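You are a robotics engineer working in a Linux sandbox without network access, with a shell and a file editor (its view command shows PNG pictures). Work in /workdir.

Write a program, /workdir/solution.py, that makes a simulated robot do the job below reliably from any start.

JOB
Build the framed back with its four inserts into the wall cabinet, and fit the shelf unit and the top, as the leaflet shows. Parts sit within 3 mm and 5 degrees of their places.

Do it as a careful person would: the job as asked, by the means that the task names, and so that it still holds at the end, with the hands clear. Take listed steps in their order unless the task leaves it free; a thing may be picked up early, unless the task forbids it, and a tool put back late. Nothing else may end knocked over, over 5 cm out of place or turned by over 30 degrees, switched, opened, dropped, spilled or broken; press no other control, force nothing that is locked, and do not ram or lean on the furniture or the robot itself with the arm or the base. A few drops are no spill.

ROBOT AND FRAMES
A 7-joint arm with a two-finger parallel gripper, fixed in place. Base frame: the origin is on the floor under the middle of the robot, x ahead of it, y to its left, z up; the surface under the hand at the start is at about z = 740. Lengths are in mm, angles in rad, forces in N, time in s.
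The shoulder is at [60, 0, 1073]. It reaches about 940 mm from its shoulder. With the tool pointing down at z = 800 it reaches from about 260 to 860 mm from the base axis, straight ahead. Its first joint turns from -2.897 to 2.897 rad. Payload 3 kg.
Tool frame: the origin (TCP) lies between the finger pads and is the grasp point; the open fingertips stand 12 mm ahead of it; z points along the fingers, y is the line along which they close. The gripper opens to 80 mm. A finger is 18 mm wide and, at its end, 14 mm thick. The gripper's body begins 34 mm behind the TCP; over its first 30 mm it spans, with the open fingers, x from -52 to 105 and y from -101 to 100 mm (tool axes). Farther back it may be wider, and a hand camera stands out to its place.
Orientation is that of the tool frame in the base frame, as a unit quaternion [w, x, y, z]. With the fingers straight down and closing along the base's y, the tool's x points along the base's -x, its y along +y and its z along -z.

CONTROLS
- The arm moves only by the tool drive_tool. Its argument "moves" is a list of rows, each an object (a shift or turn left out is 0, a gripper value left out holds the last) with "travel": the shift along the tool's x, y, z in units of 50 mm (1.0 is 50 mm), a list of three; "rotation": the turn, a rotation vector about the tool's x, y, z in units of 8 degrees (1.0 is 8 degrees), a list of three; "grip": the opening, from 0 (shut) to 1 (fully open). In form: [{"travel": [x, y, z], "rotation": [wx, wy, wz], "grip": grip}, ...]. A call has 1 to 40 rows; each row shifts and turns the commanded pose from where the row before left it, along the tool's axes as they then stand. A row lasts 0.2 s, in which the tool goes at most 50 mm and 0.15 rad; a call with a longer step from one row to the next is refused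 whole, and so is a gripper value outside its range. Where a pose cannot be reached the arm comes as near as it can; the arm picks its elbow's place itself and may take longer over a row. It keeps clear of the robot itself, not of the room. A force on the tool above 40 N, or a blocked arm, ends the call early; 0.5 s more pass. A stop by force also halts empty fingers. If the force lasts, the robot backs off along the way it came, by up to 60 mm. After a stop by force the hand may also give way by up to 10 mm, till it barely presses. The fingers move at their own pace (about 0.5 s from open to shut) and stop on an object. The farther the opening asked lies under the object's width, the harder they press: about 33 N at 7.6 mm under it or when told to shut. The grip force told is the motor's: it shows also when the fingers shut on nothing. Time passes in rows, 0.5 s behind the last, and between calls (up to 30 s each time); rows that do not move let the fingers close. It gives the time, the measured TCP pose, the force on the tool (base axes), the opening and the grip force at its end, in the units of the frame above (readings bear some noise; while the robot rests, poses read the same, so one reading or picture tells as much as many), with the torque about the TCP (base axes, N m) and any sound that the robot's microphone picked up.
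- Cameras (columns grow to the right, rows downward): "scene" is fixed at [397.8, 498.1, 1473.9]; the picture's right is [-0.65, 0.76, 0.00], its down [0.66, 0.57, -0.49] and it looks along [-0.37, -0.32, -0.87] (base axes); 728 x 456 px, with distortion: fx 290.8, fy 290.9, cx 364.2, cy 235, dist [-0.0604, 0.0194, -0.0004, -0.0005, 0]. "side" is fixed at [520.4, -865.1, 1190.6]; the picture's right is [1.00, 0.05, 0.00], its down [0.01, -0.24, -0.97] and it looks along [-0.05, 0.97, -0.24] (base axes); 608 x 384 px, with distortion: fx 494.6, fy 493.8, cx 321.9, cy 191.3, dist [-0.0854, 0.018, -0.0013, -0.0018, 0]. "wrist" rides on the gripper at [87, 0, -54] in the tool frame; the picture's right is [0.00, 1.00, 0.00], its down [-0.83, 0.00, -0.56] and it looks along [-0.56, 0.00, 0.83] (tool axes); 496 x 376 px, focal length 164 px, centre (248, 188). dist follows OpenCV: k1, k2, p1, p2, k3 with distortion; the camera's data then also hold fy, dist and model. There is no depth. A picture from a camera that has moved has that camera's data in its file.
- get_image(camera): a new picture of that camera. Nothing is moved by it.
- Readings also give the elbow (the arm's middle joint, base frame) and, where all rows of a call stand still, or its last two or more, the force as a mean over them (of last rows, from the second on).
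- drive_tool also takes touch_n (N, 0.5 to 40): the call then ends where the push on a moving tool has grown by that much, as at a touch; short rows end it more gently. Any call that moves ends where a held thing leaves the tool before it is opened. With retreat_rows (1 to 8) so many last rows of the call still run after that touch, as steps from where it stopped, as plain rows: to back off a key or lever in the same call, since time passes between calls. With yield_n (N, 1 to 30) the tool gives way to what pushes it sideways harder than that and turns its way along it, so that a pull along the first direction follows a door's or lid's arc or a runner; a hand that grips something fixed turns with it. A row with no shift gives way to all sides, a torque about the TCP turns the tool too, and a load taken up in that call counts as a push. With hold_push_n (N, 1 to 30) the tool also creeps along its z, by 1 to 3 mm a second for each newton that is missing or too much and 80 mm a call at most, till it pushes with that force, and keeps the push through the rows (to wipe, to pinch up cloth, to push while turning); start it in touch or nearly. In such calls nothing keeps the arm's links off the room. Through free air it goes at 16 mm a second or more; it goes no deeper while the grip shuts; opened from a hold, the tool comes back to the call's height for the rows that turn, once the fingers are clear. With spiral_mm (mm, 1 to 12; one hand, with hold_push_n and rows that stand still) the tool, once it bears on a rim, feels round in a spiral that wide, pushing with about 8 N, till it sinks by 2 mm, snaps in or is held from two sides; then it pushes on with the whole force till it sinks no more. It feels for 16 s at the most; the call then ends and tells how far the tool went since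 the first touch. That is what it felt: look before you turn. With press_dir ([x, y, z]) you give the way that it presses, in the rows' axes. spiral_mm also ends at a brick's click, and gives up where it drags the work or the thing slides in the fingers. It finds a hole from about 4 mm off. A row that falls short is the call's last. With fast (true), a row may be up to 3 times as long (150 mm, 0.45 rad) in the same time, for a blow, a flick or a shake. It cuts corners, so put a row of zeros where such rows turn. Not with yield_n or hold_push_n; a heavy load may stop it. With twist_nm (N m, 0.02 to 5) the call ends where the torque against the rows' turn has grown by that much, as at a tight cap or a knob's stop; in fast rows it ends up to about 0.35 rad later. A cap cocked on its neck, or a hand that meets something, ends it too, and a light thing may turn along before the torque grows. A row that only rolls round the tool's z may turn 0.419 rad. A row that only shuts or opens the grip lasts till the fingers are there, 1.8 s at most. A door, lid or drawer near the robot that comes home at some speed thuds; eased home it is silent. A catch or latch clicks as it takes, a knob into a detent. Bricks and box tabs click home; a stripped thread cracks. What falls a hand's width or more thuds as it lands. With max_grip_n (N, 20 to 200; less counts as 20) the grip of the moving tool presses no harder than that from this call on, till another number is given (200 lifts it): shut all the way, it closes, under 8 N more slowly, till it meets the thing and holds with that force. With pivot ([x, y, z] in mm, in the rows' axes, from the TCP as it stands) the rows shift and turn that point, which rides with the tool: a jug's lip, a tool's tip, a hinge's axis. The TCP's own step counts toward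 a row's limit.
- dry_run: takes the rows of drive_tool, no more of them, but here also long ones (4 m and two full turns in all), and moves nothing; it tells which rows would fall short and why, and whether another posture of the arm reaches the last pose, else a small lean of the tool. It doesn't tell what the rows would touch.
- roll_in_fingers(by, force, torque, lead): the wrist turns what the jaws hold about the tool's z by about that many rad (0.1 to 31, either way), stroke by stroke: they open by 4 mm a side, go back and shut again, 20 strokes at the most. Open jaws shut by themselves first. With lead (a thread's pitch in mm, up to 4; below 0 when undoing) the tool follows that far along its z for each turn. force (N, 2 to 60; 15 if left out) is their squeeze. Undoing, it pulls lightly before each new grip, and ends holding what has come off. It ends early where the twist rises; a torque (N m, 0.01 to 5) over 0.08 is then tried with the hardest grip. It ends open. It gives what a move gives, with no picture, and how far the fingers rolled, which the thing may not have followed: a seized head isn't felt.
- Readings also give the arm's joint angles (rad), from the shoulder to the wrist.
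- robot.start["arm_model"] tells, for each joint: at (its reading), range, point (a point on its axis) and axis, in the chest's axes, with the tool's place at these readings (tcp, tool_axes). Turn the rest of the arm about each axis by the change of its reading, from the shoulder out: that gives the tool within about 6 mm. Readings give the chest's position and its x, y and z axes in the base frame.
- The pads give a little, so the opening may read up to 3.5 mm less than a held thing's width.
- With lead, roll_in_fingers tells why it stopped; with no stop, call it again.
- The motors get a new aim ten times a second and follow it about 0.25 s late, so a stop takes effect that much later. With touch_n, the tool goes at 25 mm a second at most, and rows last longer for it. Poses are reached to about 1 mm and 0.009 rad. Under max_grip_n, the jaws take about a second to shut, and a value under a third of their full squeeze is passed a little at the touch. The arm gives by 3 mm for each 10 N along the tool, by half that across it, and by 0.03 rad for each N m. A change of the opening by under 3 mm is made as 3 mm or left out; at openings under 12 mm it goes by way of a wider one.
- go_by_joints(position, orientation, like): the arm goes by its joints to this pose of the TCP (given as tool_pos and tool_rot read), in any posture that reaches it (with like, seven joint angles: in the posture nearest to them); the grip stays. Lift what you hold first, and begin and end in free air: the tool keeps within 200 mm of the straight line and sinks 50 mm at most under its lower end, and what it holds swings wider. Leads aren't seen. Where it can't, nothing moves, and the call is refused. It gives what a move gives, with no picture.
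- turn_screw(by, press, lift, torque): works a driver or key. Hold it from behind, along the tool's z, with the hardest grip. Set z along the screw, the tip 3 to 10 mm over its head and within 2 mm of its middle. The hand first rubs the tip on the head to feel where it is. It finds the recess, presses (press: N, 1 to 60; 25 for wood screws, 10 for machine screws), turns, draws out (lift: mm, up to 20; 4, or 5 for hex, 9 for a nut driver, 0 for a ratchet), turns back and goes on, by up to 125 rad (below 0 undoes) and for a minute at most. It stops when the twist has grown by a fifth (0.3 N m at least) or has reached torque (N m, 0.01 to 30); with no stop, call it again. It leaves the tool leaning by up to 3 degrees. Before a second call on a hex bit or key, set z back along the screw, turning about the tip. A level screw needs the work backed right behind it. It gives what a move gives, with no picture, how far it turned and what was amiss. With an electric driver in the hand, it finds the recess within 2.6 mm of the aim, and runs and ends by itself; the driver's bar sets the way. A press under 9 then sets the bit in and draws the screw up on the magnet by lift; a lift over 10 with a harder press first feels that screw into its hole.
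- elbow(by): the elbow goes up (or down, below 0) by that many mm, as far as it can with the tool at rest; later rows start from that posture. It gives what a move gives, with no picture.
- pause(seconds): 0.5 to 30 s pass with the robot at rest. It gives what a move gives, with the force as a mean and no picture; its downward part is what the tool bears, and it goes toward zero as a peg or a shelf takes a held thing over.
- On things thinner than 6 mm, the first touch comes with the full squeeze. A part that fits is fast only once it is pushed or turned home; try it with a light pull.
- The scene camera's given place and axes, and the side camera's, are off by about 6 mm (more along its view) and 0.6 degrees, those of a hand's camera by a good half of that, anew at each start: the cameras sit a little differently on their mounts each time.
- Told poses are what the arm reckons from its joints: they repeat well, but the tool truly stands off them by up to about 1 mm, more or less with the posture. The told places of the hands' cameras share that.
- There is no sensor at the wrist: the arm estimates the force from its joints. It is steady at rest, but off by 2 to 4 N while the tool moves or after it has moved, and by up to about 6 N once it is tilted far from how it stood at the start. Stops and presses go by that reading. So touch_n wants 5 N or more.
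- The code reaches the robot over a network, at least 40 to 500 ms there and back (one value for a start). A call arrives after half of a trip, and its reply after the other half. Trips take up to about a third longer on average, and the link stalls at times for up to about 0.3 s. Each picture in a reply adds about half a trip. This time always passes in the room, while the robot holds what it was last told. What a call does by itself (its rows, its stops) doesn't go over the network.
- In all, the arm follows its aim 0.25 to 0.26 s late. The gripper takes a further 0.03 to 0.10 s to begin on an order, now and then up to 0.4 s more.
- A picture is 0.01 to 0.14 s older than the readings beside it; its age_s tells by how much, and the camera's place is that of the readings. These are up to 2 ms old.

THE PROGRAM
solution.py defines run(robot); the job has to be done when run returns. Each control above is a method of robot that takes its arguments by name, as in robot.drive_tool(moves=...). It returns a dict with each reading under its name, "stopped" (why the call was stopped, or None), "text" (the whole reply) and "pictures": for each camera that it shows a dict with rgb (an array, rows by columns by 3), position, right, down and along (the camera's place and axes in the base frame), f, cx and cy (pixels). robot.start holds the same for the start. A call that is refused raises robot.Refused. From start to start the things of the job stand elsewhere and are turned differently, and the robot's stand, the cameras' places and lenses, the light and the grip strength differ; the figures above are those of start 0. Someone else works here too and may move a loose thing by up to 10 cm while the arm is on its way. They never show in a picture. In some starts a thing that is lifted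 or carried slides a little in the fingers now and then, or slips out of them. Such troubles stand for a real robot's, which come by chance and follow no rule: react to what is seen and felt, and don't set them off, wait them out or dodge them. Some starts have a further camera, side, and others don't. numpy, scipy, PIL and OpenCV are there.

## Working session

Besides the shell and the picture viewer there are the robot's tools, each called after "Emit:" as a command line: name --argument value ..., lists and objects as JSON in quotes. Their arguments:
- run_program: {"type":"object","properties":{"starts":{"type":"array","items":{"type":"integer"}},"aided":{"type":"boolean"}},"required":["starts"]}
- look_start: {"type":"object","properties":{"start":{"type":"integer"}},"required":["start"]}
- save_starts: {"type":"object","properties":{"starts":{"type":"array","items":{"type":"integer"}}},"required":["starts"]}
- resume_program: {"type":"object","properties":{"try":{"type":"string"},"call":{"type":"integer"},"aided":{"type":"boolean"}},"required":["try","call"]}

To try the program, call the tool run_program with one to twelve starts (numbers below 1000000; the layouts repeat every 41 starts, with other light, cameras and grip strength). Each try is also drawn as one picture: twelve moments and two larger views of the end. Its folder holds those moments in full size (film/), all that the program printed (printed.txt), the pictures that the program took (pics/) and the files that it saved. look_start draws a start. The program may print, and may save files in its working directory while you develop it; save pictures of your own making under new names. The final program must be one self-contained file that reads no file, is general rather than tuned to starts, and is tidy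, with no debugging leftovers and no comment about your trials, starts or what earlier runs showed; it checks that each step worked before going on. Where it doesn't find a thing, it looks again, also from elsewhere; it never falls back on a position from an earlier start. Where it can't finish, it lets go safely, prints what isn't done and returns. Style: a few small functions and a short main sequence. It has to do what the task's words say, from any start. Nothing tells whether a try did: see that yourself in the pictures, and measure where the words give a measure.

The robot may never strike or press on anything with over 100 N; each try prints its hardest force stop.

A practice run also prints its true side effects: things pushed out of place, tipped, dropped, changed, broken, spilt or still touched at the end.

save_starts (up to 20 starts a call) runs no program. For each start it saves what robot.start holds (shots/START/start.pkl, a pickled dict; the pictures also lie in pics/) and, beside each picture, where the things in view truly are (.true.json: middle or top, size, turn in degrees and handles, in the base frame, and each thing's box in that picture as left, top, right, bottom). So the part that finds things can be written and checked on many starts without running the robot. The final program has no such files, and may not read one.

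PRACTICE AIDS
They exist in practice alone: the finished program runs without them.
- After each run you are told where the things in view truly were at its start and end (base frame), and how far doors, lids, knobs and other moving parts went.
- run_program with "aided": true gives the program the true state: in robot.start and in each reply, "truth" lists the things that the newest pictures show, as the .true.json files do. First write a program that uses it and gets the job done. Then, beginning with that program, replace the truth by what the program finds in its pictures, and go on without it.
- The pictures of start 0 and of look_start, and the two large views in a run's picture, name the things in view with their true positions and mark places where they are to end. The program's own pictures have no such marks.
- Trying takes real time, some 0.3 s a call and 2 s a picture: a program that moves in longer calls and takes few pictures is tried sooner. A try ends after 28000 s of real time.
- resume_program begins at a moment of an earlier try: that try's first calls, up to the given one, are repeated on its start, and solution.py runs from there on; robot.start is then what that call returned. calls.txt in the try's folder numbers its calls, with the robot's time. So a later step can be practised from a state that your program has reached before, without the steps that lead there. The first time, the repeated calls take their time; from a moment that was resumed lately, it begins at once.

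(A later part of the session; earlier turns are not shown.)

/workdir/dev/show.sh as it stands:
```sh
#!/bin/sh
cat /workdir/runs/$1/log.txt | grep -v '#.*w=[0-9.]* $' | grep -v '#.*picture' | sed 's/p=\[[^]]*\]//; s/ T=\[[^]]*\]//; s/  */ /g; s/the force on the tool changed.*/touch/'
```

```bash
cd /workdir && cat src/g_placing.py
```

```text
# ---------------------------------------------------------------- fitting in

BACK = -46                          # the middle plane of the framed back, in the carcass's frame
FRAME = [(BOTTOM_RAIL, [pose(0, BACK, 7)]),
         (STILE, [pose(-132, BACK, 26, rz=180), pose(132, BACK, 26)])]
FILLING = [(MUNTIN, [pose(0, BACK, 26)]),
           (INSERT, [pose(-65.5, BACK, 31), pose(65.5, BACK, 31)]),
           (MID_RAIL, [pose(0, BACK, 95)]),
           (SHELF, [pose(67, 6.2, 10)]),
           (MUNTIN, [pose(0, BACK, 112)]),
           (INSERT, [pose(-65.5, BACK, 117), pose(65.5, BACK, 117)]),
           (TOP_RAIL, [pose(0, BACK, 181)]),
           (TOP, [pose(0, 0, 205)])]
STAYED, PUSHED = (0.6, 0.6, 0.4, 0.01, 0.01, 0.15), (3, 3, 0.6, 0.01, 0.01, 1)      # how far off the carcass may be
NUDGES = ((0, 0), (0, -0.9), (0, 0.7), (1, -0.3)), ((0, 0), (-1, 0.4), (0, -1.5), (2.5, -0.3), (-2.5, 0))


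def refit(thing, view, scene, tight, loose, frame=None):
    """Fit a thing that has probably stayed put; the loose fit counts only where it is clearly a better one."""
    moved, others = Thing(thing.shape, thing.pose), without(thing, scene)
    before = thing.pose  # dev
    score, moved_score = fit(thing, [view], others, tight, frame), fit(moved, [view], others, loose, frame)
    F = pose(*thing.middle) if frame is None else frame  # dev
    print("   fit %s %.2f" % (thing.name, score), offset(F, thing.pose @ inv(before) @ F), "%.2f" % moved_score, offset(F, moved.pose @ inv(before) @ F))
    if moved_score > score + 0.04:
        thing.pose = moved.pose
    return max(score, moved_score)


def edge_on(load):
    """Whether a load is held by its faces, so that the camera lies in its plane."""
    return abs(load.place[1, 1]) > 0.9


def track_load(load, view, scene):
    """Bring the load's place in the hand up to date."""
    pads = load.pose @ pose(*inv(load.place)[:3, 3])
    if load.shape in FLAT and edge_on(load):
        before = load.place  # dev
        fit(load, [view], scene, (0.01, 0.5, 0.01, 0.3, 0.01, 0.3), pads)
        print("   held", offset(before, load.place))
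    elif load.shape in RAILS and edge_on(load):
        refit(load, view, scene, (0.01, 0.5, 0.2, 0.3, 0.1, 0.3), (0.01, 0.5, 5, 0.3, 2.5, 0.3), pads)
    else:
        refit(load, view, scene, (0.7, 0.7, 0.7, 0.7, 0.7, 0.3), (1.5, 1.5, 5, 3, 3, 0.5), pose(*pads[:3, 3]))


def observe(arm, seat, scene, *earlier, slide=0, pivot=0, proof=0.12):
    """Take a picture and update the load and what its seat is in; a flat load may have slid or pivoted by so much."""
    view, base, screens = arm.look(), seat.carrier, scene + [arm.load]
    if pivot and arm.load.shape in FLAT and edge_on(arm.load):
        arm.load.place = slipped(arm.load, [*earlier, view], scene, slide, pivot, proof)
    track_load(arm.load, view, scene)
    view.as_expected = True
    if base and not in_cabinet(seat):
        fit(base, [view], screens, STAYED, carried=riders(base, scene))
    elif base and seat.shape is not TOP and in_sight(base, [view], screens):
        view.as_expected = refit(base, view, screens, STAYED, PUSHED) > 0.35
    return view


def glimpsed(carcass, view, scene):
    """Whether a view past the held top shows the carcass by the parts in it. It is too poor to tell a slight shift."""
    known = carcass.pose
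    there = fit(carcass, [view], scene, (1.2, 1.2, 0.6, 0.01, 0.01, 0.3), carried=riders(carcass, scene)) > 0.42
    print("   glimpse", there, offset(known, carcass.pose))
    if not there or norm(offset(known, carcass.pose)[:2]) < 2.5:
        carcass.pose = known
    return there


def origin(seat):
    """The frame at a seat that has the axes of what the seat is in."""
    return (seat.carrier.pose if seat.carrier else np.eye(4)) @ pose(*seat.place[:3, 3])


def misplaced(part, seat):
    """How far a part is off a seat."""
    return offset(origin(seat), part.pose @ inv(seat.pose) @ origin(seat))


def at(z, x=0, y=0, rx=0, ry=0, rz=0):
    """A point on the way in, as an offset from the seat."""
    return np.array([x, y, z, rx, ry, rz], float)


def in_cabinet(thing):
    return bool(thing.carrier) and thing.carrier.shape is CARCASS


def gate(height, to, x=0, y=0):
    """A leg past a narrow place at a height, with two halts before it for the arm to settle."""
    return [at(z, x, y) for z in (height + 7, height + 4, to)]


def legs(seat):
    """The way into a seat, as lists of points; the first leg only leads to the start."""
    shape, out, stiles = seat.shape, np.sign(seat.place[0, 3]), 181 - seat.place[2, 3]
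    if not in_cabinet(seat):
        return [[at(26)], gate(11, -3)]
    if shape in (BOTTOM_RAIL, TOP_RAIL):    # in from behind, one end first
        return [[at(15, -2, -22, rz=3)], [at(15, -2, -10, rz=3), at(15, 1.5, -10, rz=3), at(15, 1.5, -4), at(15, 0.5, 0.5)],
                [at(14), at(2 + 4 * (shape is TOP_RAIL))], [at(-3)]]
    if shape is STILE:                      # into the groove, then along it to the mortise
        return [[at(26, -3 * out)], gate(11, 7, -3 * out), [at(7, out), at(-3, out / 2)]]
    if shape is MID_RAIL:
        return [[at(106, -2.5, -4.7, -30, 3)], [at(55)], gate(11, -3)]
    if shape is INSERT and stiles > 100:    # into the stile's groove, then outward past the muntin's tenon
        return [[at(167, -2 * out)], gate(150, 145, -2 * out), [at(90, out)] + gate(75, 70, out), [at(59, out)], gate(6, -3)]
    if shape is INSERT:
        return [[at(92, out / 2)], gate(75, 70, out / 2), [at(59, out / 2)], gate(6, -3)]
    if shape is SHELF:
        return [[at(24, -4)], gate(4, -3)]
    return [[at(26)], gate(11 if shape is MUNTIN else 8, -3)]


def waypoint(seat, point):
    """A part's pose at a point of its way in. The back can tip backward, so its parts keep a little to the front."""
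    return origin(seat) @ pose(*point + at(0, y=0.15 * (seat.place[1, 3] == BACK))) @ inv(origin(seat)) @ seat.pose


def height_left(load, seat):
    """How far the highest point of the load's lower side is above its seat."""
    corners = list(itertools.product(*np.c_[load.shape.low, load.shape.high]))
    now, seated = (apply(inv(origin(seat)) @ thing.pose, corners)[:, 2] for thing in (load, seat))
    return (now - seated)[seated < seated.min() + 1].max()


def jiggle(arm, seat):
    """Work the load to and fro under a light push."""
    shifts = [(0, 0), (0, -1.4), (1.8, -0.5), (0, 1), (-1.8, -0.5), (0, -1.4), (0, 0.8), (0, 0)]
    arm.slide(*[pose(*origin(seat)[:3, :3] @ (x, y, -2)) @ arm.aim for x, y in shifts], step=1.5)


def follow(arm, leg, nudge, seat):
    """Take the load along a leg of its way in, up to where it meets something; returns how far it falls short."""
    for point in leg:
        for attempt in range(2):
            stopped = steer(arm, waypoint(seat, point + nudge), touch_n=8)
            height = misplaced(arm.load, seat)[2]
            print("   at", point + nudge, misplaced(arm.load, seat), "STOP" if stopped else "")
            if not stopped or height < point[2] + 2:
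                break
            if height < 1.3 or height > 13 or attempt:
                return height - leg[-1][2]
            jiggle(arm, seat)
    return height - leg[-1][2]


def get_through(arm, leg, nudges, seat, scene):
    """Follow a leg to its end; where the load is held up, back off and try a little to the side."""
    goal = leg[-1][2]
    narrow = goal > 0 and seat.shape in FLAT
    for nudge in nudges:
        short = follow(arm, leg, at(0, *nudge), seat)
        observe(arm, seat, scene, slide=0.5, pivot=7 * (narrow and seat.shape is INSERT and short > 0.7), proof=0.07)
        left = max(height_left(arm.load, seat), goal + 1)
        print("   end", misplaced(arm.load, seat), "left %.1f" % height_left(arm.load, seat))
        if left < max(0, goal) + 2.3 and not (narrow and short > 1.05):
            return True
        print("   RETRY")
        arm.slide(raised(arm.aim, 8))
        ahead = [point for point in leg if point[2] < left]
        leg = gate(left, 0, *ahead[0][:2])[:2] + ahead
    return False


def thread(arm, seat, scene):
    """Work the middle rail between the stiles: one end first, and leaning so that its tenons' corners find the grooves."""
    for y in (0, -1.2, 0.8, -2.4):
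        for z, x, tilt in ((106, -2.5, 3), (90.3, -2.5, 3), (90.3, 1.3, 3), (84.3, 1.3, 0), (75, 0.3, 0)):
            steer(arm, waypoint(seat, at(z, x, y - 4.7, -30, tilt)), touch_n=6)
        landed = misplaced(arm.load, seat)[2]
        for point in (at(-0.3, 0, -3.2, -30), at(-1.5, 0, -2, -30), at(-6.5, 0, 0.6), at(-8.5, 0, 0.2)):
            steer(arm, waypoint(seat, point + at(landed, 0, y)), touch_n=12)
        observe(arm, seat, scene)
        print("   thread %.1f" % landed, misplaced(arm.load, seat), "left %.1f" % height_left(arm.load, seat))
        if height_left(arm.load, seat) < 76.5:
            return True
        print("   RETRY")
        arm.slide(raised(arm.aim, 25), step=8)
    return False


def approach(arm, seat, start, scene, shaken):
    """Bring the load to the start of its way in, measuring it and the carcass as it comes down.

    A load that has been held up has probably pivoted in the fingers. The top would hide the carcass, so it comes down before it.
    """
    height = max(40, 240 - seat.place[2, 3] - start[2]) if in_cabinet(seat) else 25
    for _ in range(3):
        joints = descent(waypoint(seat, start) @ inv(arm.load.place), height + 20, arm, scene)
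        aside = solve(pose(*130 * scene[0].pose[:3, 1]) @ link_poses(joints)[-1], joints)
        peeking = seat.shape is TOP and in_cabinet(seat) and aside is not None
        travel(arm, aside if peeking else joints, scene)
        view = arm.look()
        arm.slide(raised(arm.aim, -20))
        view = observe(arm, seat, scene, view, slide=26, pivot=30 if shaken else 12, proof=-1 if shaken else 0.12)
        if glimpsed(scene[0], view, scene + [arm.load]) if peeking else view.as_expected:
            arm.lag[:] = 0
            arm.slide(*[waypoint(seat, start + at(z)) @ inv(arm.load.place) for z in (height, 12)], step=25, touch_n=10)
            view = arm.look() if seat.shape in FLAT else view
            arm.slide(raised(arm.aim, -12), touch_n=10)
            return observe(arm, seat, scene, view, slide=14, pivot=5)
        find_again(arm, scene[0], scene)
    raise Trouble("the carcass is not seen from above")


def insert(arm, seat, scene, shaken=False):
    """Take the load into its seat, or else draw it out, measure it anew and try once more; returns whether it is in."""
    (start,), *way = legs(seat)
    for again, nudges in enumerate(NUDGES):
        if again:
            print("! withdraw")
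            arm.slide(raised(arm.aim, max(0, BENCH + (250 if in_cabinet(seat) else 60) - arm.load.pose[2, 3])), step=15)
        approach(arm, seat, start, scene, shaken or again)
        threaded = seat.shape is not MID_RAIL or not in_cabinet(seat) or thread(arm, seat, scene)
        if threaded and all(get_through(arm, leg, nudges, seat, scene) for leg in way):
            return True
    return False


def redness(part, view, scene):
    """How red most of a flat part's face is, as far as a view shows it."""
    x, z = np.meshgrid(*[np.linspace(-0.6, 0.6, 8)] * 2)
    y = np.full_like(x, 1.1 * np.sign(apply(inv(part.pose), view.camera[:3, 3])[1]))
    grid = apply(part.pose, part.shape.middle + np.dstack([x, y, z]) * (part.shape.high - part.shape.middle))
    level, weight = view.brightness(grid, red=True)
    seen = (weight.ravel() > 0) & view.unhidden(grid.reshape(-1, 3), scene)
    return np.percentile(level.ravel()[seen], 20) if seen.any() else np.nan


def inspect(arm, part, scene):
    """Look at the cabinet from before or behind, from up to four places; returns whether a part is seen in its seat."""
    carcass, choices = scene[0], []
    for heading, pitch in itertools.product((-90, -60, -120, 90, 60, 120)[:3 if part.shape is SHELF else 6], (-30, -10)):
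        tool = carcass.pose @ pose(part.place[0, 3] / 2, BACK, 270, rz=heading) @ pose(x=-90, ry=pitch) @ DOWN
        cost, joints = reach(tool, 0, arm.opening, scene)
        if joints is not None:
            choices.append((cost + (pitch + 30) / 5 + abs(abs(heading) - 90) / 15 + abs(joints - arm.joints).max(), joints))
    for _, joints in sorted(choices, key=lambda choice: choice[0])[:4]:
        with contextlib.suppress(Unreachable):
            travel(arm, joints, scene)
            view, known = arm.look(), carcass.pose
            fit(carcass, [view], scene, (3, 3, 1, 0.01, 0.01, 0.7))
            twin = Thing(part.shape, part.pose)
            score = fit(twin, [view], without(part, scene), (0.6, 0.6, 0.6, 0.3, 0.3, 0.2))
            print("   seen %.2f" % score, misplaced(twin, part), offset(known, carcass.pose))
            there = score > 0.33
            if part.shape is INSERT:
                there = redness(part, view, scene) > redness(first(STILE, scene), view, scene) + 0.15
            miss, carcass.pose = norm(twin.middle - part.middle), known
            if there and miss < 3:
                return True
    return False


def put_back(arm, scene):
    """Come down with the load to where it was taken from, or near there, and let go."""
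    arm.slide(raised(arm.aim, max(0, BENCH + 250 - arm.load.pose[2, 3])), step=15)
    home = arm.home
    for seat in itertools.chain([home], () if home.carrier else spots(home, LIES[lie(home.pose)], scene)):
        if reach(seat.pose @ inv(arm.load.place), 90, arm.opening, scene)[1] is not None:
            if not insert(arm, seat, scene, shaken=True):
                arm.slide(raised(arm.aim, -20), step=5, touch_n=8)
            return release(arm, seat, scene)
    raise Trouble(f"there is no place to put the {arm.load.name} down")


def remeasure(arm, tool, scene):
    """Measure the carcass with an empty hand, from above a pose of the tool."""
    travel(arm, descent(tool, BENCH + 290 - tool[2, 3], arm, scene), scene)
    refit(scene[0], arm.look(), scene, STAYED, PUSHED)


def recover(arm, scene):
    """Find the part that has slipped out of the fingers: at its old place or under the hand."""
    part, arm.load = arm.load, None
    print("! dropped", part.name, "at", part.middle, "home", arm.home.middle)
    if norm((part.middle - arm.home.middle)[:2]) < 60:
        part.place, part.carrier = arm.home.place, arm.home.carrier
    else:
        part.place, part.carrier = raised(part.pose, BENCH - part.middle[2]), None
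    scene.append(part)
    arm.slide(raised(arm.pose, 60))
    find_again(arm, part, scene)


def install(arm, shape, seats, scene):
    """Put a part of a shape into one of the seats. A fallen one is stood up first; one that does not go in is taken anew."""
    for _ in range(7):
        try:
            seat = fetch(arm, shape, seats, scene)
            part = arm.load
            if not insert(arm, seat, scene):
                print("! put back")
                tool = arm.aim
                put_back(arm, scene)
                if in_cabinet(seat):
                    remeasure(arm, tool, scene)
                continue
            release(arm, seat, scene)
        except Dropped:
            recover(arm, scene)
            continue
        if in_cabinet(seat):
            if inspect(arm, part, scene):
                return
            raise Trouble(f"the {part.name} is not seen in its place")
        print("! stood up", part.name, lie(part.pose))
    raise Trouble(f"the {NAMES[shape]} does not go in")
```

```bash
cd /workdir && dev/show.sh 036_start326 | tail -90
```

```text
 at [ -2. 0. 157. 0. 0. 0.] [ -1.73 0.57 157.14 0.23 -0.1 -0.03] 
 at [ -2. 0. 154. 0. 0. 0.] [ -1.82 -0.35 153.44 0.23 -0.1 -0.03] 
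 at [ -2. 0. 145. 0. 0. 0.] [ -2.79 0.5 145.04 0.23 -0.1 -0.03] 
 held [-0. 0.04 -0. 0.12 -0. -0.13]
 fit carcass 0.87 [-0.02 0.03 -0.07 -0. -0. -0.01] 0.87 [-0.01 0.03 -0.08 -0. -0. -0.02]
 end [ -2.76 0.58 145.3 0.43 -0.09 -0.24] left 145.4
 at [ 1. 0. 90. 0. 0. 0.] [ 0.49 -0.13 89.89 0.01 0.13 -0.15] 
 at [ 1. 0. 82. 0. 0. 0.] [ 0.63 -0.14 81.69 0.01 0.13 -0.15] 
 at [ 1. 0. 79. 0. 0. 0.] [ 1.81 0.81 78.94 0.05 0.03 -0.15] 
 at [ 1. 0. 70. 0. 0. 0.] [ 1.19 -0.44 69.89 0.01 0.13 -0.15] 
 held [ 0. -0.11 0. -0.16 0. 0.07]
 fit carcass 0.90 [ 0.1 -0.16 -0.06 -0. -0. 0.05] 0.90 [ 0.13 -0.18 -0.1 -0. -0. 0.06]
 end [ 1.03 -0.59 69.98 -0.15 0.07 -0.2 ] left 70.1
 at [ 1. 0. 59. 0. 0. 0.] [ 1.2 0.34 58.45 -0.16 0.13 -0.14] 
 held [ 0. -0.02 0. -0.05 0. 0.04]
 fit carcass 0.91 [ 0.21 -0.22 -0.15 -0. 0. 0.07] 0.91 [ 0.22 -0.24 -0.18 -0. 0. 0.08]
 end [ 0.83 0.3 58.63 -0.2 0.08 -0.23] left 58.7
 at [ 0. 0. 13. 0. 0. 0.] [-0.7 0.37 11.8 -0.2 0.13 -0.17] 
 at [ 0. 0. 10. 0. 0. 0.] [-0.48 0.43 9.5 -0.2 0.13 -0.17] 
 #412 drive t=690.3 F=[-1.2, -2.2, -0.4] w=4.2 stopped in row 4: touch
 at [ 0. 0. -3. 0. 0. 0.] [ 0.24 0.49 -0.32 -0.26 -0.02 -0.17] STOP
 held [ 0. 0. 0. 0. 0. -0.]
 fit carcass 0.91 [-0.11 0.24 -0.41 0. 0. -0.06] 0.90 [-0.11 0.24 -0.42 0. 0. -0.06]
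 end [ 0.56 0.36 0.07 -0.25 0.02 -0.19] left 0.1
 travel 40 3 [0, 0]
 seen 0.40 [-0.17 -0.8 1.01 0.14 0.03 0.02] [-0.35 -0.3 0.4 0. -0. 0.06]
== state 421
STEP 6 middle rail
 shift middle rail 2.1 [-50. 0. -25. 0. 24. 0.] [0. 0. 0. 0. 0. 0.] [34.97 0.03 0.44 0.13 0.12 0. ] 0.5
 travel 40 2 [0, 0]
 travel 38 3 [0, 80]
 watch [('carcass', 0.78), ('top', 0.62), ('top rail', 0.98), ('middle rail', 0.97)]
 far fit 0.97 [-0.25 0.22 -0.15 -0.03 0.02 0.02]
 near fit 0.96 [-0.13 -0.25 0.14 -0.02 -0.02 0.03]
 gripped 11.8 [-0.39 -0.1 -0.08 -0.01 -0.09 -0.1 ]
 hold middle rail 6.6 [-25. 0. -25. 0. 24. 0.] [0. 0. 0. 0. 0. 0.]
 travel 40 3 [0, 0]
 travel 35 3 [0, 0]
 watch [('carcass', 0.84), ('top', 0.66), ('top rail', 0.98), ('middle rail', 0.94)]
 far fit 0.94 [ 0.51 -0.17 0.48 0.03 0. 0.03]
 near fit 0.96 [-0.14 0.2 -0.1 0.02 -0.01 -0.09]
 #454 drive t=764.6 F=[0.8, 0.4, -2.7] w=11.8 stopped in row 1: the force on the tool passed its limit at 
 gripped 11.8 [-0.05 -0.27 -0.21 -0.07 -0.02 -0.06]
 travel 36 3 [0, 0]
 fit middle rail 0.43 [ 0. 0.26 0.01 -0. 0. -0.11] 0.54 [ 0. -0.09 -19.79 0.01 -6.14 -0.14]
 fit carcass 0.84 [-0.38 -0.01 0.23 -0. -0. -0. ] 0.84 [-0.38 -0.02 0.24 -0. -0. -0. ]
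 fit middle rail 0.57 [ 0. -0.17 -0.01 -0.02 -0.01 -0.85] 0.79 [ 0. -0.25 0.33 0.05 -6.64 -0.52]
 fit carcass 0.87 [ 0.07 0.05 -0.08 -0. -0. 0. ] 0.87 [ 0.07 0.05 -0.09 -0. -0. 0. ]
 fit middle rail 0.43 [-0. -1.42 0. -0.15 0. 0.29] 0.58 [ -0. 0.96 -22.72 0.24 -4.3 0.13]
 fit carcass 0.91 [ 0.25 0.52 0.2 -0. -0. 0.08] 0.90 [ 0.28 0.58 0.22 -0. -0. 0.11]
 thread 74.8 [ 3.07 0.84 41.93 0.31 -4.32 0.14] left 51.3
 at [ 0. 0. 55. 0. 0. 0.] [ 0.33 0.18 54.61 0.07 -0. 0.24] 
 fit middle rail 0.54 [-0. 0.62 -0.02 0.15 -0. 0.03] 0.67 [-0. 0.23 -8.47 0.08 -2.63 -0.1 ]
 fit carcass 0.89 [-0.11 -0.16 -0.24 -0. -0. -0.04] 0.89 [-0.12 -0.2 -0.23 -0. -0. -0.05]
 end [ 3.5 1. 45.2 0.2 -2.67 0.11] left 51.0
 at [ 0. 0. 18. 0. 0. 0.] [-0.03 -0.19 18.11 -0.26 -0.13 0.07] 
 at [ 0. 0. 15. 0. 0. 0.] [ 0.26 -0.05 15.51 -0.26 -0.13 0.07] 
 at [ 0. 0. -3. 0. 0. 0.] [ 0.26 -0.21 -2.69 -0.26 -0.13 0.07] 
 fit middle rail 0.49 [-0. -0.25 0.01 -0.07 0. -0.15] 0.58 [ 0. 0.26 10.4 0.06 -0.4 -0.03]
 fit carcass 0.92 [-0.15 -0.13 -0.01 -0. 0. -0.05] 0.92 [-0.17 -0.17 0.05 -0. 0. -0.07]
 end [ 0.81 0.41 7.36 -0.16 -0.46 -0.02] left 8.4
 RETRY
 at [ 0. -0.9 15.37 0. 0. 0. ] [-0.23 -0.36 15.6 0.04 0. -0.1 ] 
 at [ 0. -0.9 12.37 0. 0. 0. ] [-0.23 -0.36 12.9 0.04 0. -0.1 ] 
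 #490 drive t=808.9 F=[-1.6, 0.1, -1.7] w=11.8 stopped in row 5: touch
 at [ 0. -0.9 -3. 0. 0. 0. ] [ 0.19 -0.49 1.12 0.04 -0.55 -0.01] STOP
 fit middle rail 0.50 [-0. 0.25 0.02 0.06 0.01 -0.08] 0.63 [ 0. 0.42 9.05 0.07 0.92 -0.09]
 fit carcass 0.95 [ 0.39 -0.57 0.13 0. -0. 0.17] 0.96 [ 0.5 -0.63 0.14 0. -0. 0.21]
 end [-1.73 0.28 10.54 0.15 0.42 -0.22] left 11.5
 RETRY
 at [ 0. 0.7 18.46 0. 0. 0. ] [-0.09 0.39 18.55 0.17 0.62 -0.17] 
 at [ 0. 0.7 15.46 0. 0. 0. ] [ 0.13 0.87 15.75 0.17 0.62 -0.17] 
 #496 drive t=815.0 F=[-2.7, 0.2, -3.3] w=11.8 stopped in row 3: touch
 at [ 0. 0.7 -3. 0. 0. 0. ] [ 0.34 1.26 11.58 0.07 -0.08 -0.15] STOP
 at [ 0. 0.7 -3. 0. 0. 0. ] [-0.18 0.55 -4.03 -0.09 0.29 -0.18] 
 fit middle rail 0.34 [-0. 0.09 -0. 0.01 0. 0.07] 0.39 [ 0. -0.41 -10.71 -0.11 -1.34 0.47]
 fit carcass 0.37 [ 0.75 -2.55 -0.16 -0. -0. -0.1 ] 0.63 [-0.64 -5.9 0.2 0. -0. 1.85]
 end [ -3.8 4.82 -15.31 -0.13 -1.04 -1.58] left -13.1
 travel 40 3 [0, 0]
 seen 0.20 [-0. 0.59 -0.61 -0.02 0.09 0.03] [-1.92 -0.17 0. 0. 0. -0.15]
 travel 40 2 [0, 0]
 seen 0.26 [ 0.28 -0.85 -1.2 0.09 0.17 -0.14] [ 6.53 1.52 -1.43 0. 0. -0.15]
 travel 40 2 [0, 0]
 seen 0.22 [ 1.77 -0.6 -0.26 0.01 0.01 -0.24] [ 8.94 1.78 -1.17 -0. -0. -0. ]
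 travel 40 2 [0, 0]
 seen 0.28 [ 0.08 0.72 -0.31 0.01 -0.04 0.04] [10.88 -0.57 0.79 0. -0. -0.28]
Not done, as the middle rail is not seen in its place. Still to fit: shelf unit, muntin, insert, insert, top rail, top.
== state 517
! end
real 1111 s, waiting 813 s, 517 calls
```

```bash
cd /workdir && cat src/a_geometry.py src/c_arm.py
```

```text
"""Assemble the wall cabinet: framed back with four inserts, shelf unit and top.

Every part is found and measured in the wrist camera's pictures by fitting the edges of a box model.
Lengths are in mm, angles in degrees (joints in rad).
"""
import collections
import contextlib
import functools
import itertools

import cv2
import numpy as np
from numpy.linalg import inv, norm
from scipy.optimize import least_squares
from scipy.spatial import cKDTree
from scipy.spatial.transform import Rotation

BENCH = 740.0


class Trouble(Exception):
    """A step did not work."""


class Unreachable(Trouble):
    """The robot refuses a posture."""


class Dropped(Trouble):
    """The load has left the fingers."""


# ---------------------------------------------------------------- geometry

def pose(x=0, y=0, z=0, rx=0, ry=0, rz=0):
    """Transform from a shift and a rotation vector."""
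    T = np.eye(4)
    T[:3, :3] = cv2.Rodrigues(np.radians([float(rx), ry, rz]))[0]
    T[:3, 3] = x, y, z
    return T


def offset(A, B):
    """Shift and rotation vector that lead from A to B, in A's axes."""
    T = inv(A) @ B
    return np.r_[T[:3, 3], Rotation.from_matrix(T[:3, :3]).as_rotvec(degrees=True)]


def raised(place, height):
    return pose(z=height) @ place


def apply(T, points):
    return np.asarray(points) @ T[:3, :3].T + T[:3, 3]


LIES = pose(), pose(rx=180), pose(ry=90), pose(ry=-90), pose(rx=90), pose(rx=-90)     # upright, overturned, on end, flat


def lie(place):
    """The number of the way to lie that a pose is nearest to; 0 is upright."""
    return int(np.argmax([turn[2, :3] @ place[2, :3] for turn in LIES]))


def resting(shape, turn):
    """The pose of a shape that is turned so and rests on the level z = 0, with its middle over the origin."""
    return pose(*-apply(turn, shape.middle)[:2], -apply(turn, shape.points)[:, 2].min()) @ turn


def distance(points, boxes):
    """Distance of each point from the nearest box, negative inside."""
    out = np.maximum(boxes[:, :, 0] - points[..., None, :], points[..., None, :] - boxes[:, :, 1])
    return (norm(np.maximum(out, 0), axis=-1) + np.minimum(out.max(-1), 0)).min(-1)


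def carve(box, hole):
    """The boxes that remain of a box when a hole is cut out."""
    if (np.minimum(box[:, 1], hole[:, 1]) <= np.maximum(box[:, 0], hole[:, 0])).any():
        return [box]
    pieces, rest = [], box.copy()
    for axis, end in itertools.product((2, 1, 0), (0, 1)):
        if rest[axis, 0] < hole[axis, end] < rest[axis, 1]:
            pieces.append(rest.copy())
            pieces[-1][axis, 1 - end] = rest[axis, end] = hole[axis, end]
    return pieces


class Shape:
    """Boxes (x0, x1, y0, y1, z0, z1) less holes, with sample points on the outer edges; round pins have none."""

    def __init__(self, add, cut=(), pins=(), step=2.0):
        self.hull = self.boxes = np.sort(np.reshape(add, (-1, 3, 2)).astype(float))
        for hole in np.sort(np.reshape(cut, (-1, 3, 2))):
            self.boxes = np.array([piece for box in self.boxes for piece in carve(box, hole)])
        self.low, self.high = self.hull[:, :, 0].min(0), self.hull[:, :, 1].max(0)
        self.middle, self.radius = (self.low + self.high) / 2, norm(self.high - self.low) / 2
        found = []
        for axis in range(3):
            ticks = [np.unique(self.boxes[:, k]) for k in range(3)]
            ticks[axis] = np.concatenate([np.linspace(a, b, 2 * int(np.ceil((b - a) / step)) + 1)[1::2]
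                                          for a, b in zip(ticks[axis], ticks[axis][1:])])
            order = np.roll(range(3), 2 - axis)
            lines = np.stack(np.meshgrid(*ticks, indexing="ij"), -1).transpose(*order, 3).reshape(-1, len(ticks[axis]), 3)
            quadrants = np.insert([[1, 1], [1, -1], [-1, 1], [-1, -1]], axis, 0, axis=1)
            for line in lines:
                solid = distance(line[:, None] + 0.01 * quadrants, self.boxes) < 0
                on = solid.sum(1) == 1
                found.append(np.c_[line, -(solid @ quadrants), [[axis, len(found)]] * len(line)][on])
        found = np.concatenate(found)
        self.points, self.outward = found[:, :3], found[:, 3:6]
        self.axis, self.edge = found[:, 6:].astype(int).T
        self.boxes = np.r_[self.boxes, np.sort(np.reshape(pins, (-1, 3, 2)))]


def mirrored(*boxes):
    return [b for x0, x1, *rest in boxes for b in ((x0, x1, *rest), (-x1, -x0, *rest))]


CARCASS = Shape([(-160, 160, -60, 60, 0, 14)] + mirrored((140, 154, -52.6, 54, 14, 205)),
                [(-146.6, 146.6, -52.6, -39.4, 7, 205), (-5.8, 5.8, -34.7, 47, 10, 14), (128.2, 140, -34.7, 47, 10, 14)],
                mirrored((144, 150, -21, -15, 205, 213), (144, 150, 29, 35, 205, 213)))
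BOTTOM_RAIL = Shape([(-146, 146, -6, 6, 0, 30)], [(-140.6, 140.6, -2.6, 2.6, 24, 30), (-7.5, 7.5, -2.6, 2.6, 19, 24)])
TOP_RAIL = Shape([(-146, 146, -6, 6, 0, 30)], [(-140.6, 140.6, -2.6, 2.6, 0, 6)])
MID_RAIL = Shape([(-117.5, 117.5, -6, 6, 0, 28), (-123.5, 123.5, -2, 2, 6, 22)],
                 [(-117.5, 117.5, -2.6, 2.6, 0, 6), (-117.5, 117.5, -2.6, 2.6, 22, 28), (-7.5, 7.5, -2.6, 2.6, 17, 22)])
STILE = Shape([(-14, 14, -6, 6, 11, 155), (-6, 8, -2, 2, 0, 166)], [(-14, -7, -2.6, 2.6, 11, 155)])
MUNTIN = Shape([(-13, 13, -6, 6, 11, 69), (-7, 7, -2, 2, 0, 80)], mirrored((7, 13, -2.6, 2.6, 11, 69)))
INSERT = Shape([(-57.5, 57.5, -2, 2, 0, 69)])
SHELF = Shape([(-72, -62, -40, 40, 0, 96), (62, 72, -40, 40, 0, 72), (-62, 62, -40, 40, 66, 72), (-62, 62, -40, 40, 33, 39)])
TOP = Shape([(-160, 160, -60, 60, 0, 12), (-110, 110, -52, -40, 12, 38)])
POST_RACK = Shape([(-22, 22, -97, 97, 0, 16)],
                  [(x - 7.6, x + 7.6, y - 2.6, y + 2.6, 5, 16) for x, y in ((0, -81), (0, -27), (-1, 27), (1, 81))])
INSERT_RACK = Shape([(-66.7, 66.7, -86.2, 86.2, 0, 15)], [(-58.1, 58.1, y - 2.6, y + 2.6, 3, 15) for y in (-75, -25, 25, 75)])
SCRAP = Shape([(-57.5, 57.5, -34.5, 34.5, 0, 4)])
LEAFLET = Shape([(-211, 211, 0, 3, 0, 300)], step=15)
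# As seen from the post rack, which is screwed to the bench: the scrap tray with the chest of drawers, and the bench's dark top.
FURNITURE = Shape([(720, 826, -88, 70, 0, 24), (-570, -88, -900, -194, 0, 144)], step=15)
BENCH_TOP = Shape([(-245, 815, -122, 530, -1, 0)], step=50)
NAMES = {CARCASS: "carcass", BOTTOM_RAIL: "bottom rail", TOP_RAIL: "top rail", MID_RAIL: "middle rail", STILE: "stile",
         MUNTIN: "muntin", INSERT: "insert", SHELF: "shelf unit", TOP: "top", POST_RACK: "post rack",
         INSERT_RACK: "insert rack", SCRAP: "split insert", LEAFLET: "leaflet", FURNITURE: "furniture"}
RAILS = BOTTOM_RAIL, MID_RAIL, TOP_RAIL
POSTS = STILE, MUNTIN
FLAT = *POSTS, INSERT
CHERRY = INSERT, SCRAP                                      # of red wood
SYMMETRIC = *RAILS, MUNTIN, INSERT, INSERT_RACK, SCRAP      # the same when turned round
REVERSIBLE = *FLAT, MID_RAIL                                # the same when overturned


@functools.cache
def fingers(opening):
    """The two fingers, in the tool frame."""
    return Shape([(-w, w, side * opening / 2, side * (opening / 2 + t), z0, z1) for side in (1, -1)
                  for w, t, z0, z1 in ((9, 15, -6, 12), (10.5, 21, -20, -6), (10.5, 27, -34, -20))], step=50)


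@functools.cache
def hand(opening):
    """The fingers with the gripper's body and its camera."""
    body = [(-22, 22, -102, 102, -50, -34), (-32, 32, -102, 102, -100, -50), (-53, -25, -25, 25, -98, -45),
            (70, 112, -16, 16, -82, -42), (30, 80, -6, 6, -105, -60)]
    return Shape([*fingers(opening).hull.reshape(-1, 6), *body], step=6)


class Thing:
    """A shape with a place in the room or, if it has a carrier (a rack, the carcass, the arm), on that."""

    def __init__(self, shape, place=None, carrier=None):
        self.shape, self.place, self.carrier = shape, place, carrier

    @property
    def pose(self):
        return self.carrier.pose @ self.place if self.carrier else self.place

    @pose.setter
    def pose(self, value):
        self.place = inv(self.carrier.pose) @ value if self.carrier else value

    @property
    def middle(self):
        return apply(self.pose, self.shape.middle)

    @property
    def name(self):
        return NAMES.get(self.shape)


def without(part, scene):
    return [thing for thing in scene if thing is not part]


def first(shape, scene):
    return next((thing for thing in scene if thing.shape is shape), None)


def riders(carrier, scene):
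    return [thing for thing in scene if thing.carrier is carrier]


# ---------------------------------------------------------------- arm

DOWN = pose(ry=180)                 # fingers down, camera looking along +x
SHOULDER = np.array([60.0, 0.0, 1073.0])
LINKS = [pose(rx=twist) @ pose(x=a, z=d) for a, d, twist in
         ((0, 0, 0), (0, 0, -90), (0, 316, 90), (82.5, 0, 90), (-82.5, 384, -90), (0, 0, 90), (88, 0, 90))]
FLANGE = pose(z=207, rz=135)
JOINT_SIGN = np.array([1, 1, 1, -1, 1, -1, 1])
JOINT_ZERO = np.array([0, 0, 0, 0, 0, np.pi, np.pi / 4])
JOINT_LOW = np.array([-2.85, -1.71, -2.85, 0.6, -2.85, -0.56, -3.63])
JOINT_HIGH = np.array([2.78, 1.71, 2.85, 3.02, 2.85, 3.11, 2.06])
ARM_BALLS = {3: [(0, 0, 0, 75), (-82, 95, 0, 62)],
             4: [(0, 0, -260, 62), (0, 0, -220, 62), (0, 50, -180, 52), (0, 75, -140, 42), (0, 85, -100, 42),
                 (0, 85, -55, 45), (0, 70, 0, 62), (0, 0, 0, 55)],
             5: [(45, 0, 0, 55), (88, 35, 0, 48), (88, -15, 0, 48)],
             6: [(0, 0, 70, 46), (0, 0, 95, 46), (35, 35, 82, 35), (52, 52, 85, 28)]}


def link_poses(joints):
    """The frames of the seven links and, last, of the tool."""
    frames, T = [], pose(*SHOULDER)
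    for link, angle in zip(LINKS, joints * JOINT_SIGN + JOINT_ZERO):
        c, s = np.cos(angle), np.sin(angle)
        T = T @ link @ np.array([[c, -s, 0, 0], [s, c, 0, 0], [0, 0, 1, 0], [0, 0, 0, 1]])
        frames.append(T)
    return np.array(frames + [T @ FLANGE])


def solve(tool, joints):
    """The joint angles nearest to the given ones that put the tool there, or None; the elbow must not go far back."""
    for _ in range(25):
        frames = link_poses(joints)
        at = frames[-1]
        error = np.r_[(tool - at)[:3, 3] / 300, cv2.Rodrigues(tool[:3, :3] @ at[:3, :3].T)[0].ravel()]
        if abs(error).max() < 2e-4:
            return joints if frames[3, 0, 3] > -45 else None
        axes = frames[:7, :3, 2] * JOINT_SIGN[:, None]
        J = np.c_[np.cross(axes, at[:3, 3] - frames[:7, :3, 3]) / 300, axes].T
        step = J.T @ np.linalg.solve(J @ J.T + 1e-4 * np.eye(6), error)
        joints = np.clip(joints + step * min(1, 0.5 / abs(step).max()), JOINT_LOW, JOINT_HIGH)
    return None


def bearing(point):
    return np.degrees(np.arctan2(point[1] - SHOULDER[1], point[0] - SHOULDER[0]))


def postures(tool, swivels=(0, 0.6, -0.6, 1.2, -1.2)):
    """Joint angles for a tool pose: with the elbow up, then with it more and more to the side."""
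    wrist = apply(tool, (0, 0, -207))
    span, shoulder = norm(wrist - SHOULDER), apply(inv(tool), SHOULDER)
    for swivel in swivels if np.hypot(shoulder[2] + 207, norm(shoulder[:2]) - 88) < 717 else ():
        lean = (span - 480) / 350
        seed = np.array([np.radians(bearing(wrist)) - swivel * (0.8 - 0.4 * lean), lean + 0.2 * abs(swivel), swivel,
                         2.4 - 1.4 * lean, 0, 1, 0])
        seed[6] = (np.radians(offset(link_poses(seed)[-1], tool)[5]) + 3.93) % (2 * np.pi) - 3.93
        joints = solve(tool, np.clip(seed, JOINT_LOW, JOINT_HIGH))
        if joints is not None:
            yield joints


def between(start, end, step, turn):
    """Poses along the straight way from start to end, at most step and turn apart."""
    way = offset(start, end)
    count = int(max(norm(way[:3]) / step, norm(way[3:]) / turn)) + 1
    return [start @ pose(*way * k / count) for k in range(1, count + 1)]


def gap(a, b, limit=40):
    """Distance between two things, as far as it is under the limit."""
    least = limit
    for one, other in ((a, b), (b, a)):
        points = apply(inv(other.pose) @ one.pose, one.shape.points)
        near = ((points > other.shape.low - least) & (points < other.shape.high + least)).all(1)
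        least = distance(points[near], other.shape.boxes).min(initial=least)
    return least


def hand_room(tool, opening, scene, load=None):
    """How near the hand and its load come to the bench or a thing."""
    moving = [Thing(hand(round(opening)), tool)] + ([Thing(load.shape, tool @ load.place)] if load else [])
    least = min(40, *(apply(m.pose, m.shape.points)[:, 2].min() - BENCH for m in moving))
    for mover, thing in itertools.product(moving, scene):
        if least > -5 and norm(mover.middle - thing.middle) < mover.shape.radius + thing.shape.radius + least:
            least = gap(mover, thing, least)
    return least


def arm_room(joints, scene):
    """How near the arm's links come to the bench or a thing."""
    frames = link_poses(joints)
    centres = np.concatenate([apply(frames[k], np.array(balls)[:, :3]) for k, balls in ARM_BALLS.items()])
    radii = np.concatenate(list(ARM_BALLS.values()))[:, 3]
    distances = [centres[:, 2] - BENCH] + [distance(apply(inv(t.pose), centres), t.shape.hull) for t in scene]
    return (distances - radii).min()


class Arm:
    """The robot's controls in terms of poses: pose is where the tool is, aim where it was told to be."""

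    def __init__(self, robot):
        self.robot, self.mount, self.lag = robot, MOUNT.copy(), np.zeros(3)
        self.load = self.home = None
        self.read(robot.start)
        self.aim = self.pose

    def read(self, reply):
        self.joints, self.opening = np.array(reply["joint angles"]), reply["gripper_width"]
        self.pose = pose(*reply["tool_pos"])
        self.pose[:3, :3] = Rotation.from_quat(reply["tool_rot"], scalar_first=True).as_matrix()
        if self.load and self.opening < 1.5:
            self.aim = self.pose
            raise Dropped(f"the {self.load.name} slipped out of the fingers")
        return reply["stopped"]

    def look(self):
        self.read(self.robot.pause(seconds=0.5))
        picture = self.robot.get_image(camera="wrist")["pictures"]["wrist"]
        view = View(picture, self.pose[:3, 3], self.opening, self.mount)
        self.pose = view.tool
        return view

    def grip(self, opening):
        self.read(self.robot.drive_tool(moves=[{"grip": opening / 80}]))

    def slide(self, *targets, step=40, **options):
        """Go straight from target to target; returns why the arm stopped early, if it did."""
        way = [self.aim]
        for target in targets:
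            way += between(way[-1], target, step, min(6, 2 * step))
        rows = [{"travel": list(d[:3] / 50), "rotation": list(d[3:] / 8)} for d in map(offset, way, way[1:])]
        for k in range(0, len(rows), 40):
            if stopped := self.read(self.robot.drive_tool(moves=rows[k:k + 40], **options)):
                self.aim, self.lag = self.pose, np.zeros(3)
                return stopped
        self.aim = way[-1]
        return None

    def swing(self, joints):
        """Go to a posture by the joints, in shorter swings if the robot refuses a long one."""
        tool = link_poses(joints)[-1]
        turn = Rotation.from_matrix(tool[:3, :3]).as_quat(scalar_first=True)
        try:
            stopped = self.read(self.robot.go_by_joints(position=list(tool[:3, 3]), orientation=list(turn), like=list(joints)))
        except self.robot.Refused as refusal:
            if abs(joints - self.joints).max() < 0.8:
                raise Unreachable(f"the arm cannot go there: {refusal}") from None
            self.swing((self.joints + joints) / 2)
            return self.swing(joints)
        self.aim = self.pose if stopped else tool
        if stopped:
            raise Trouble(f"the arm was stopped: {stopped}")
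```

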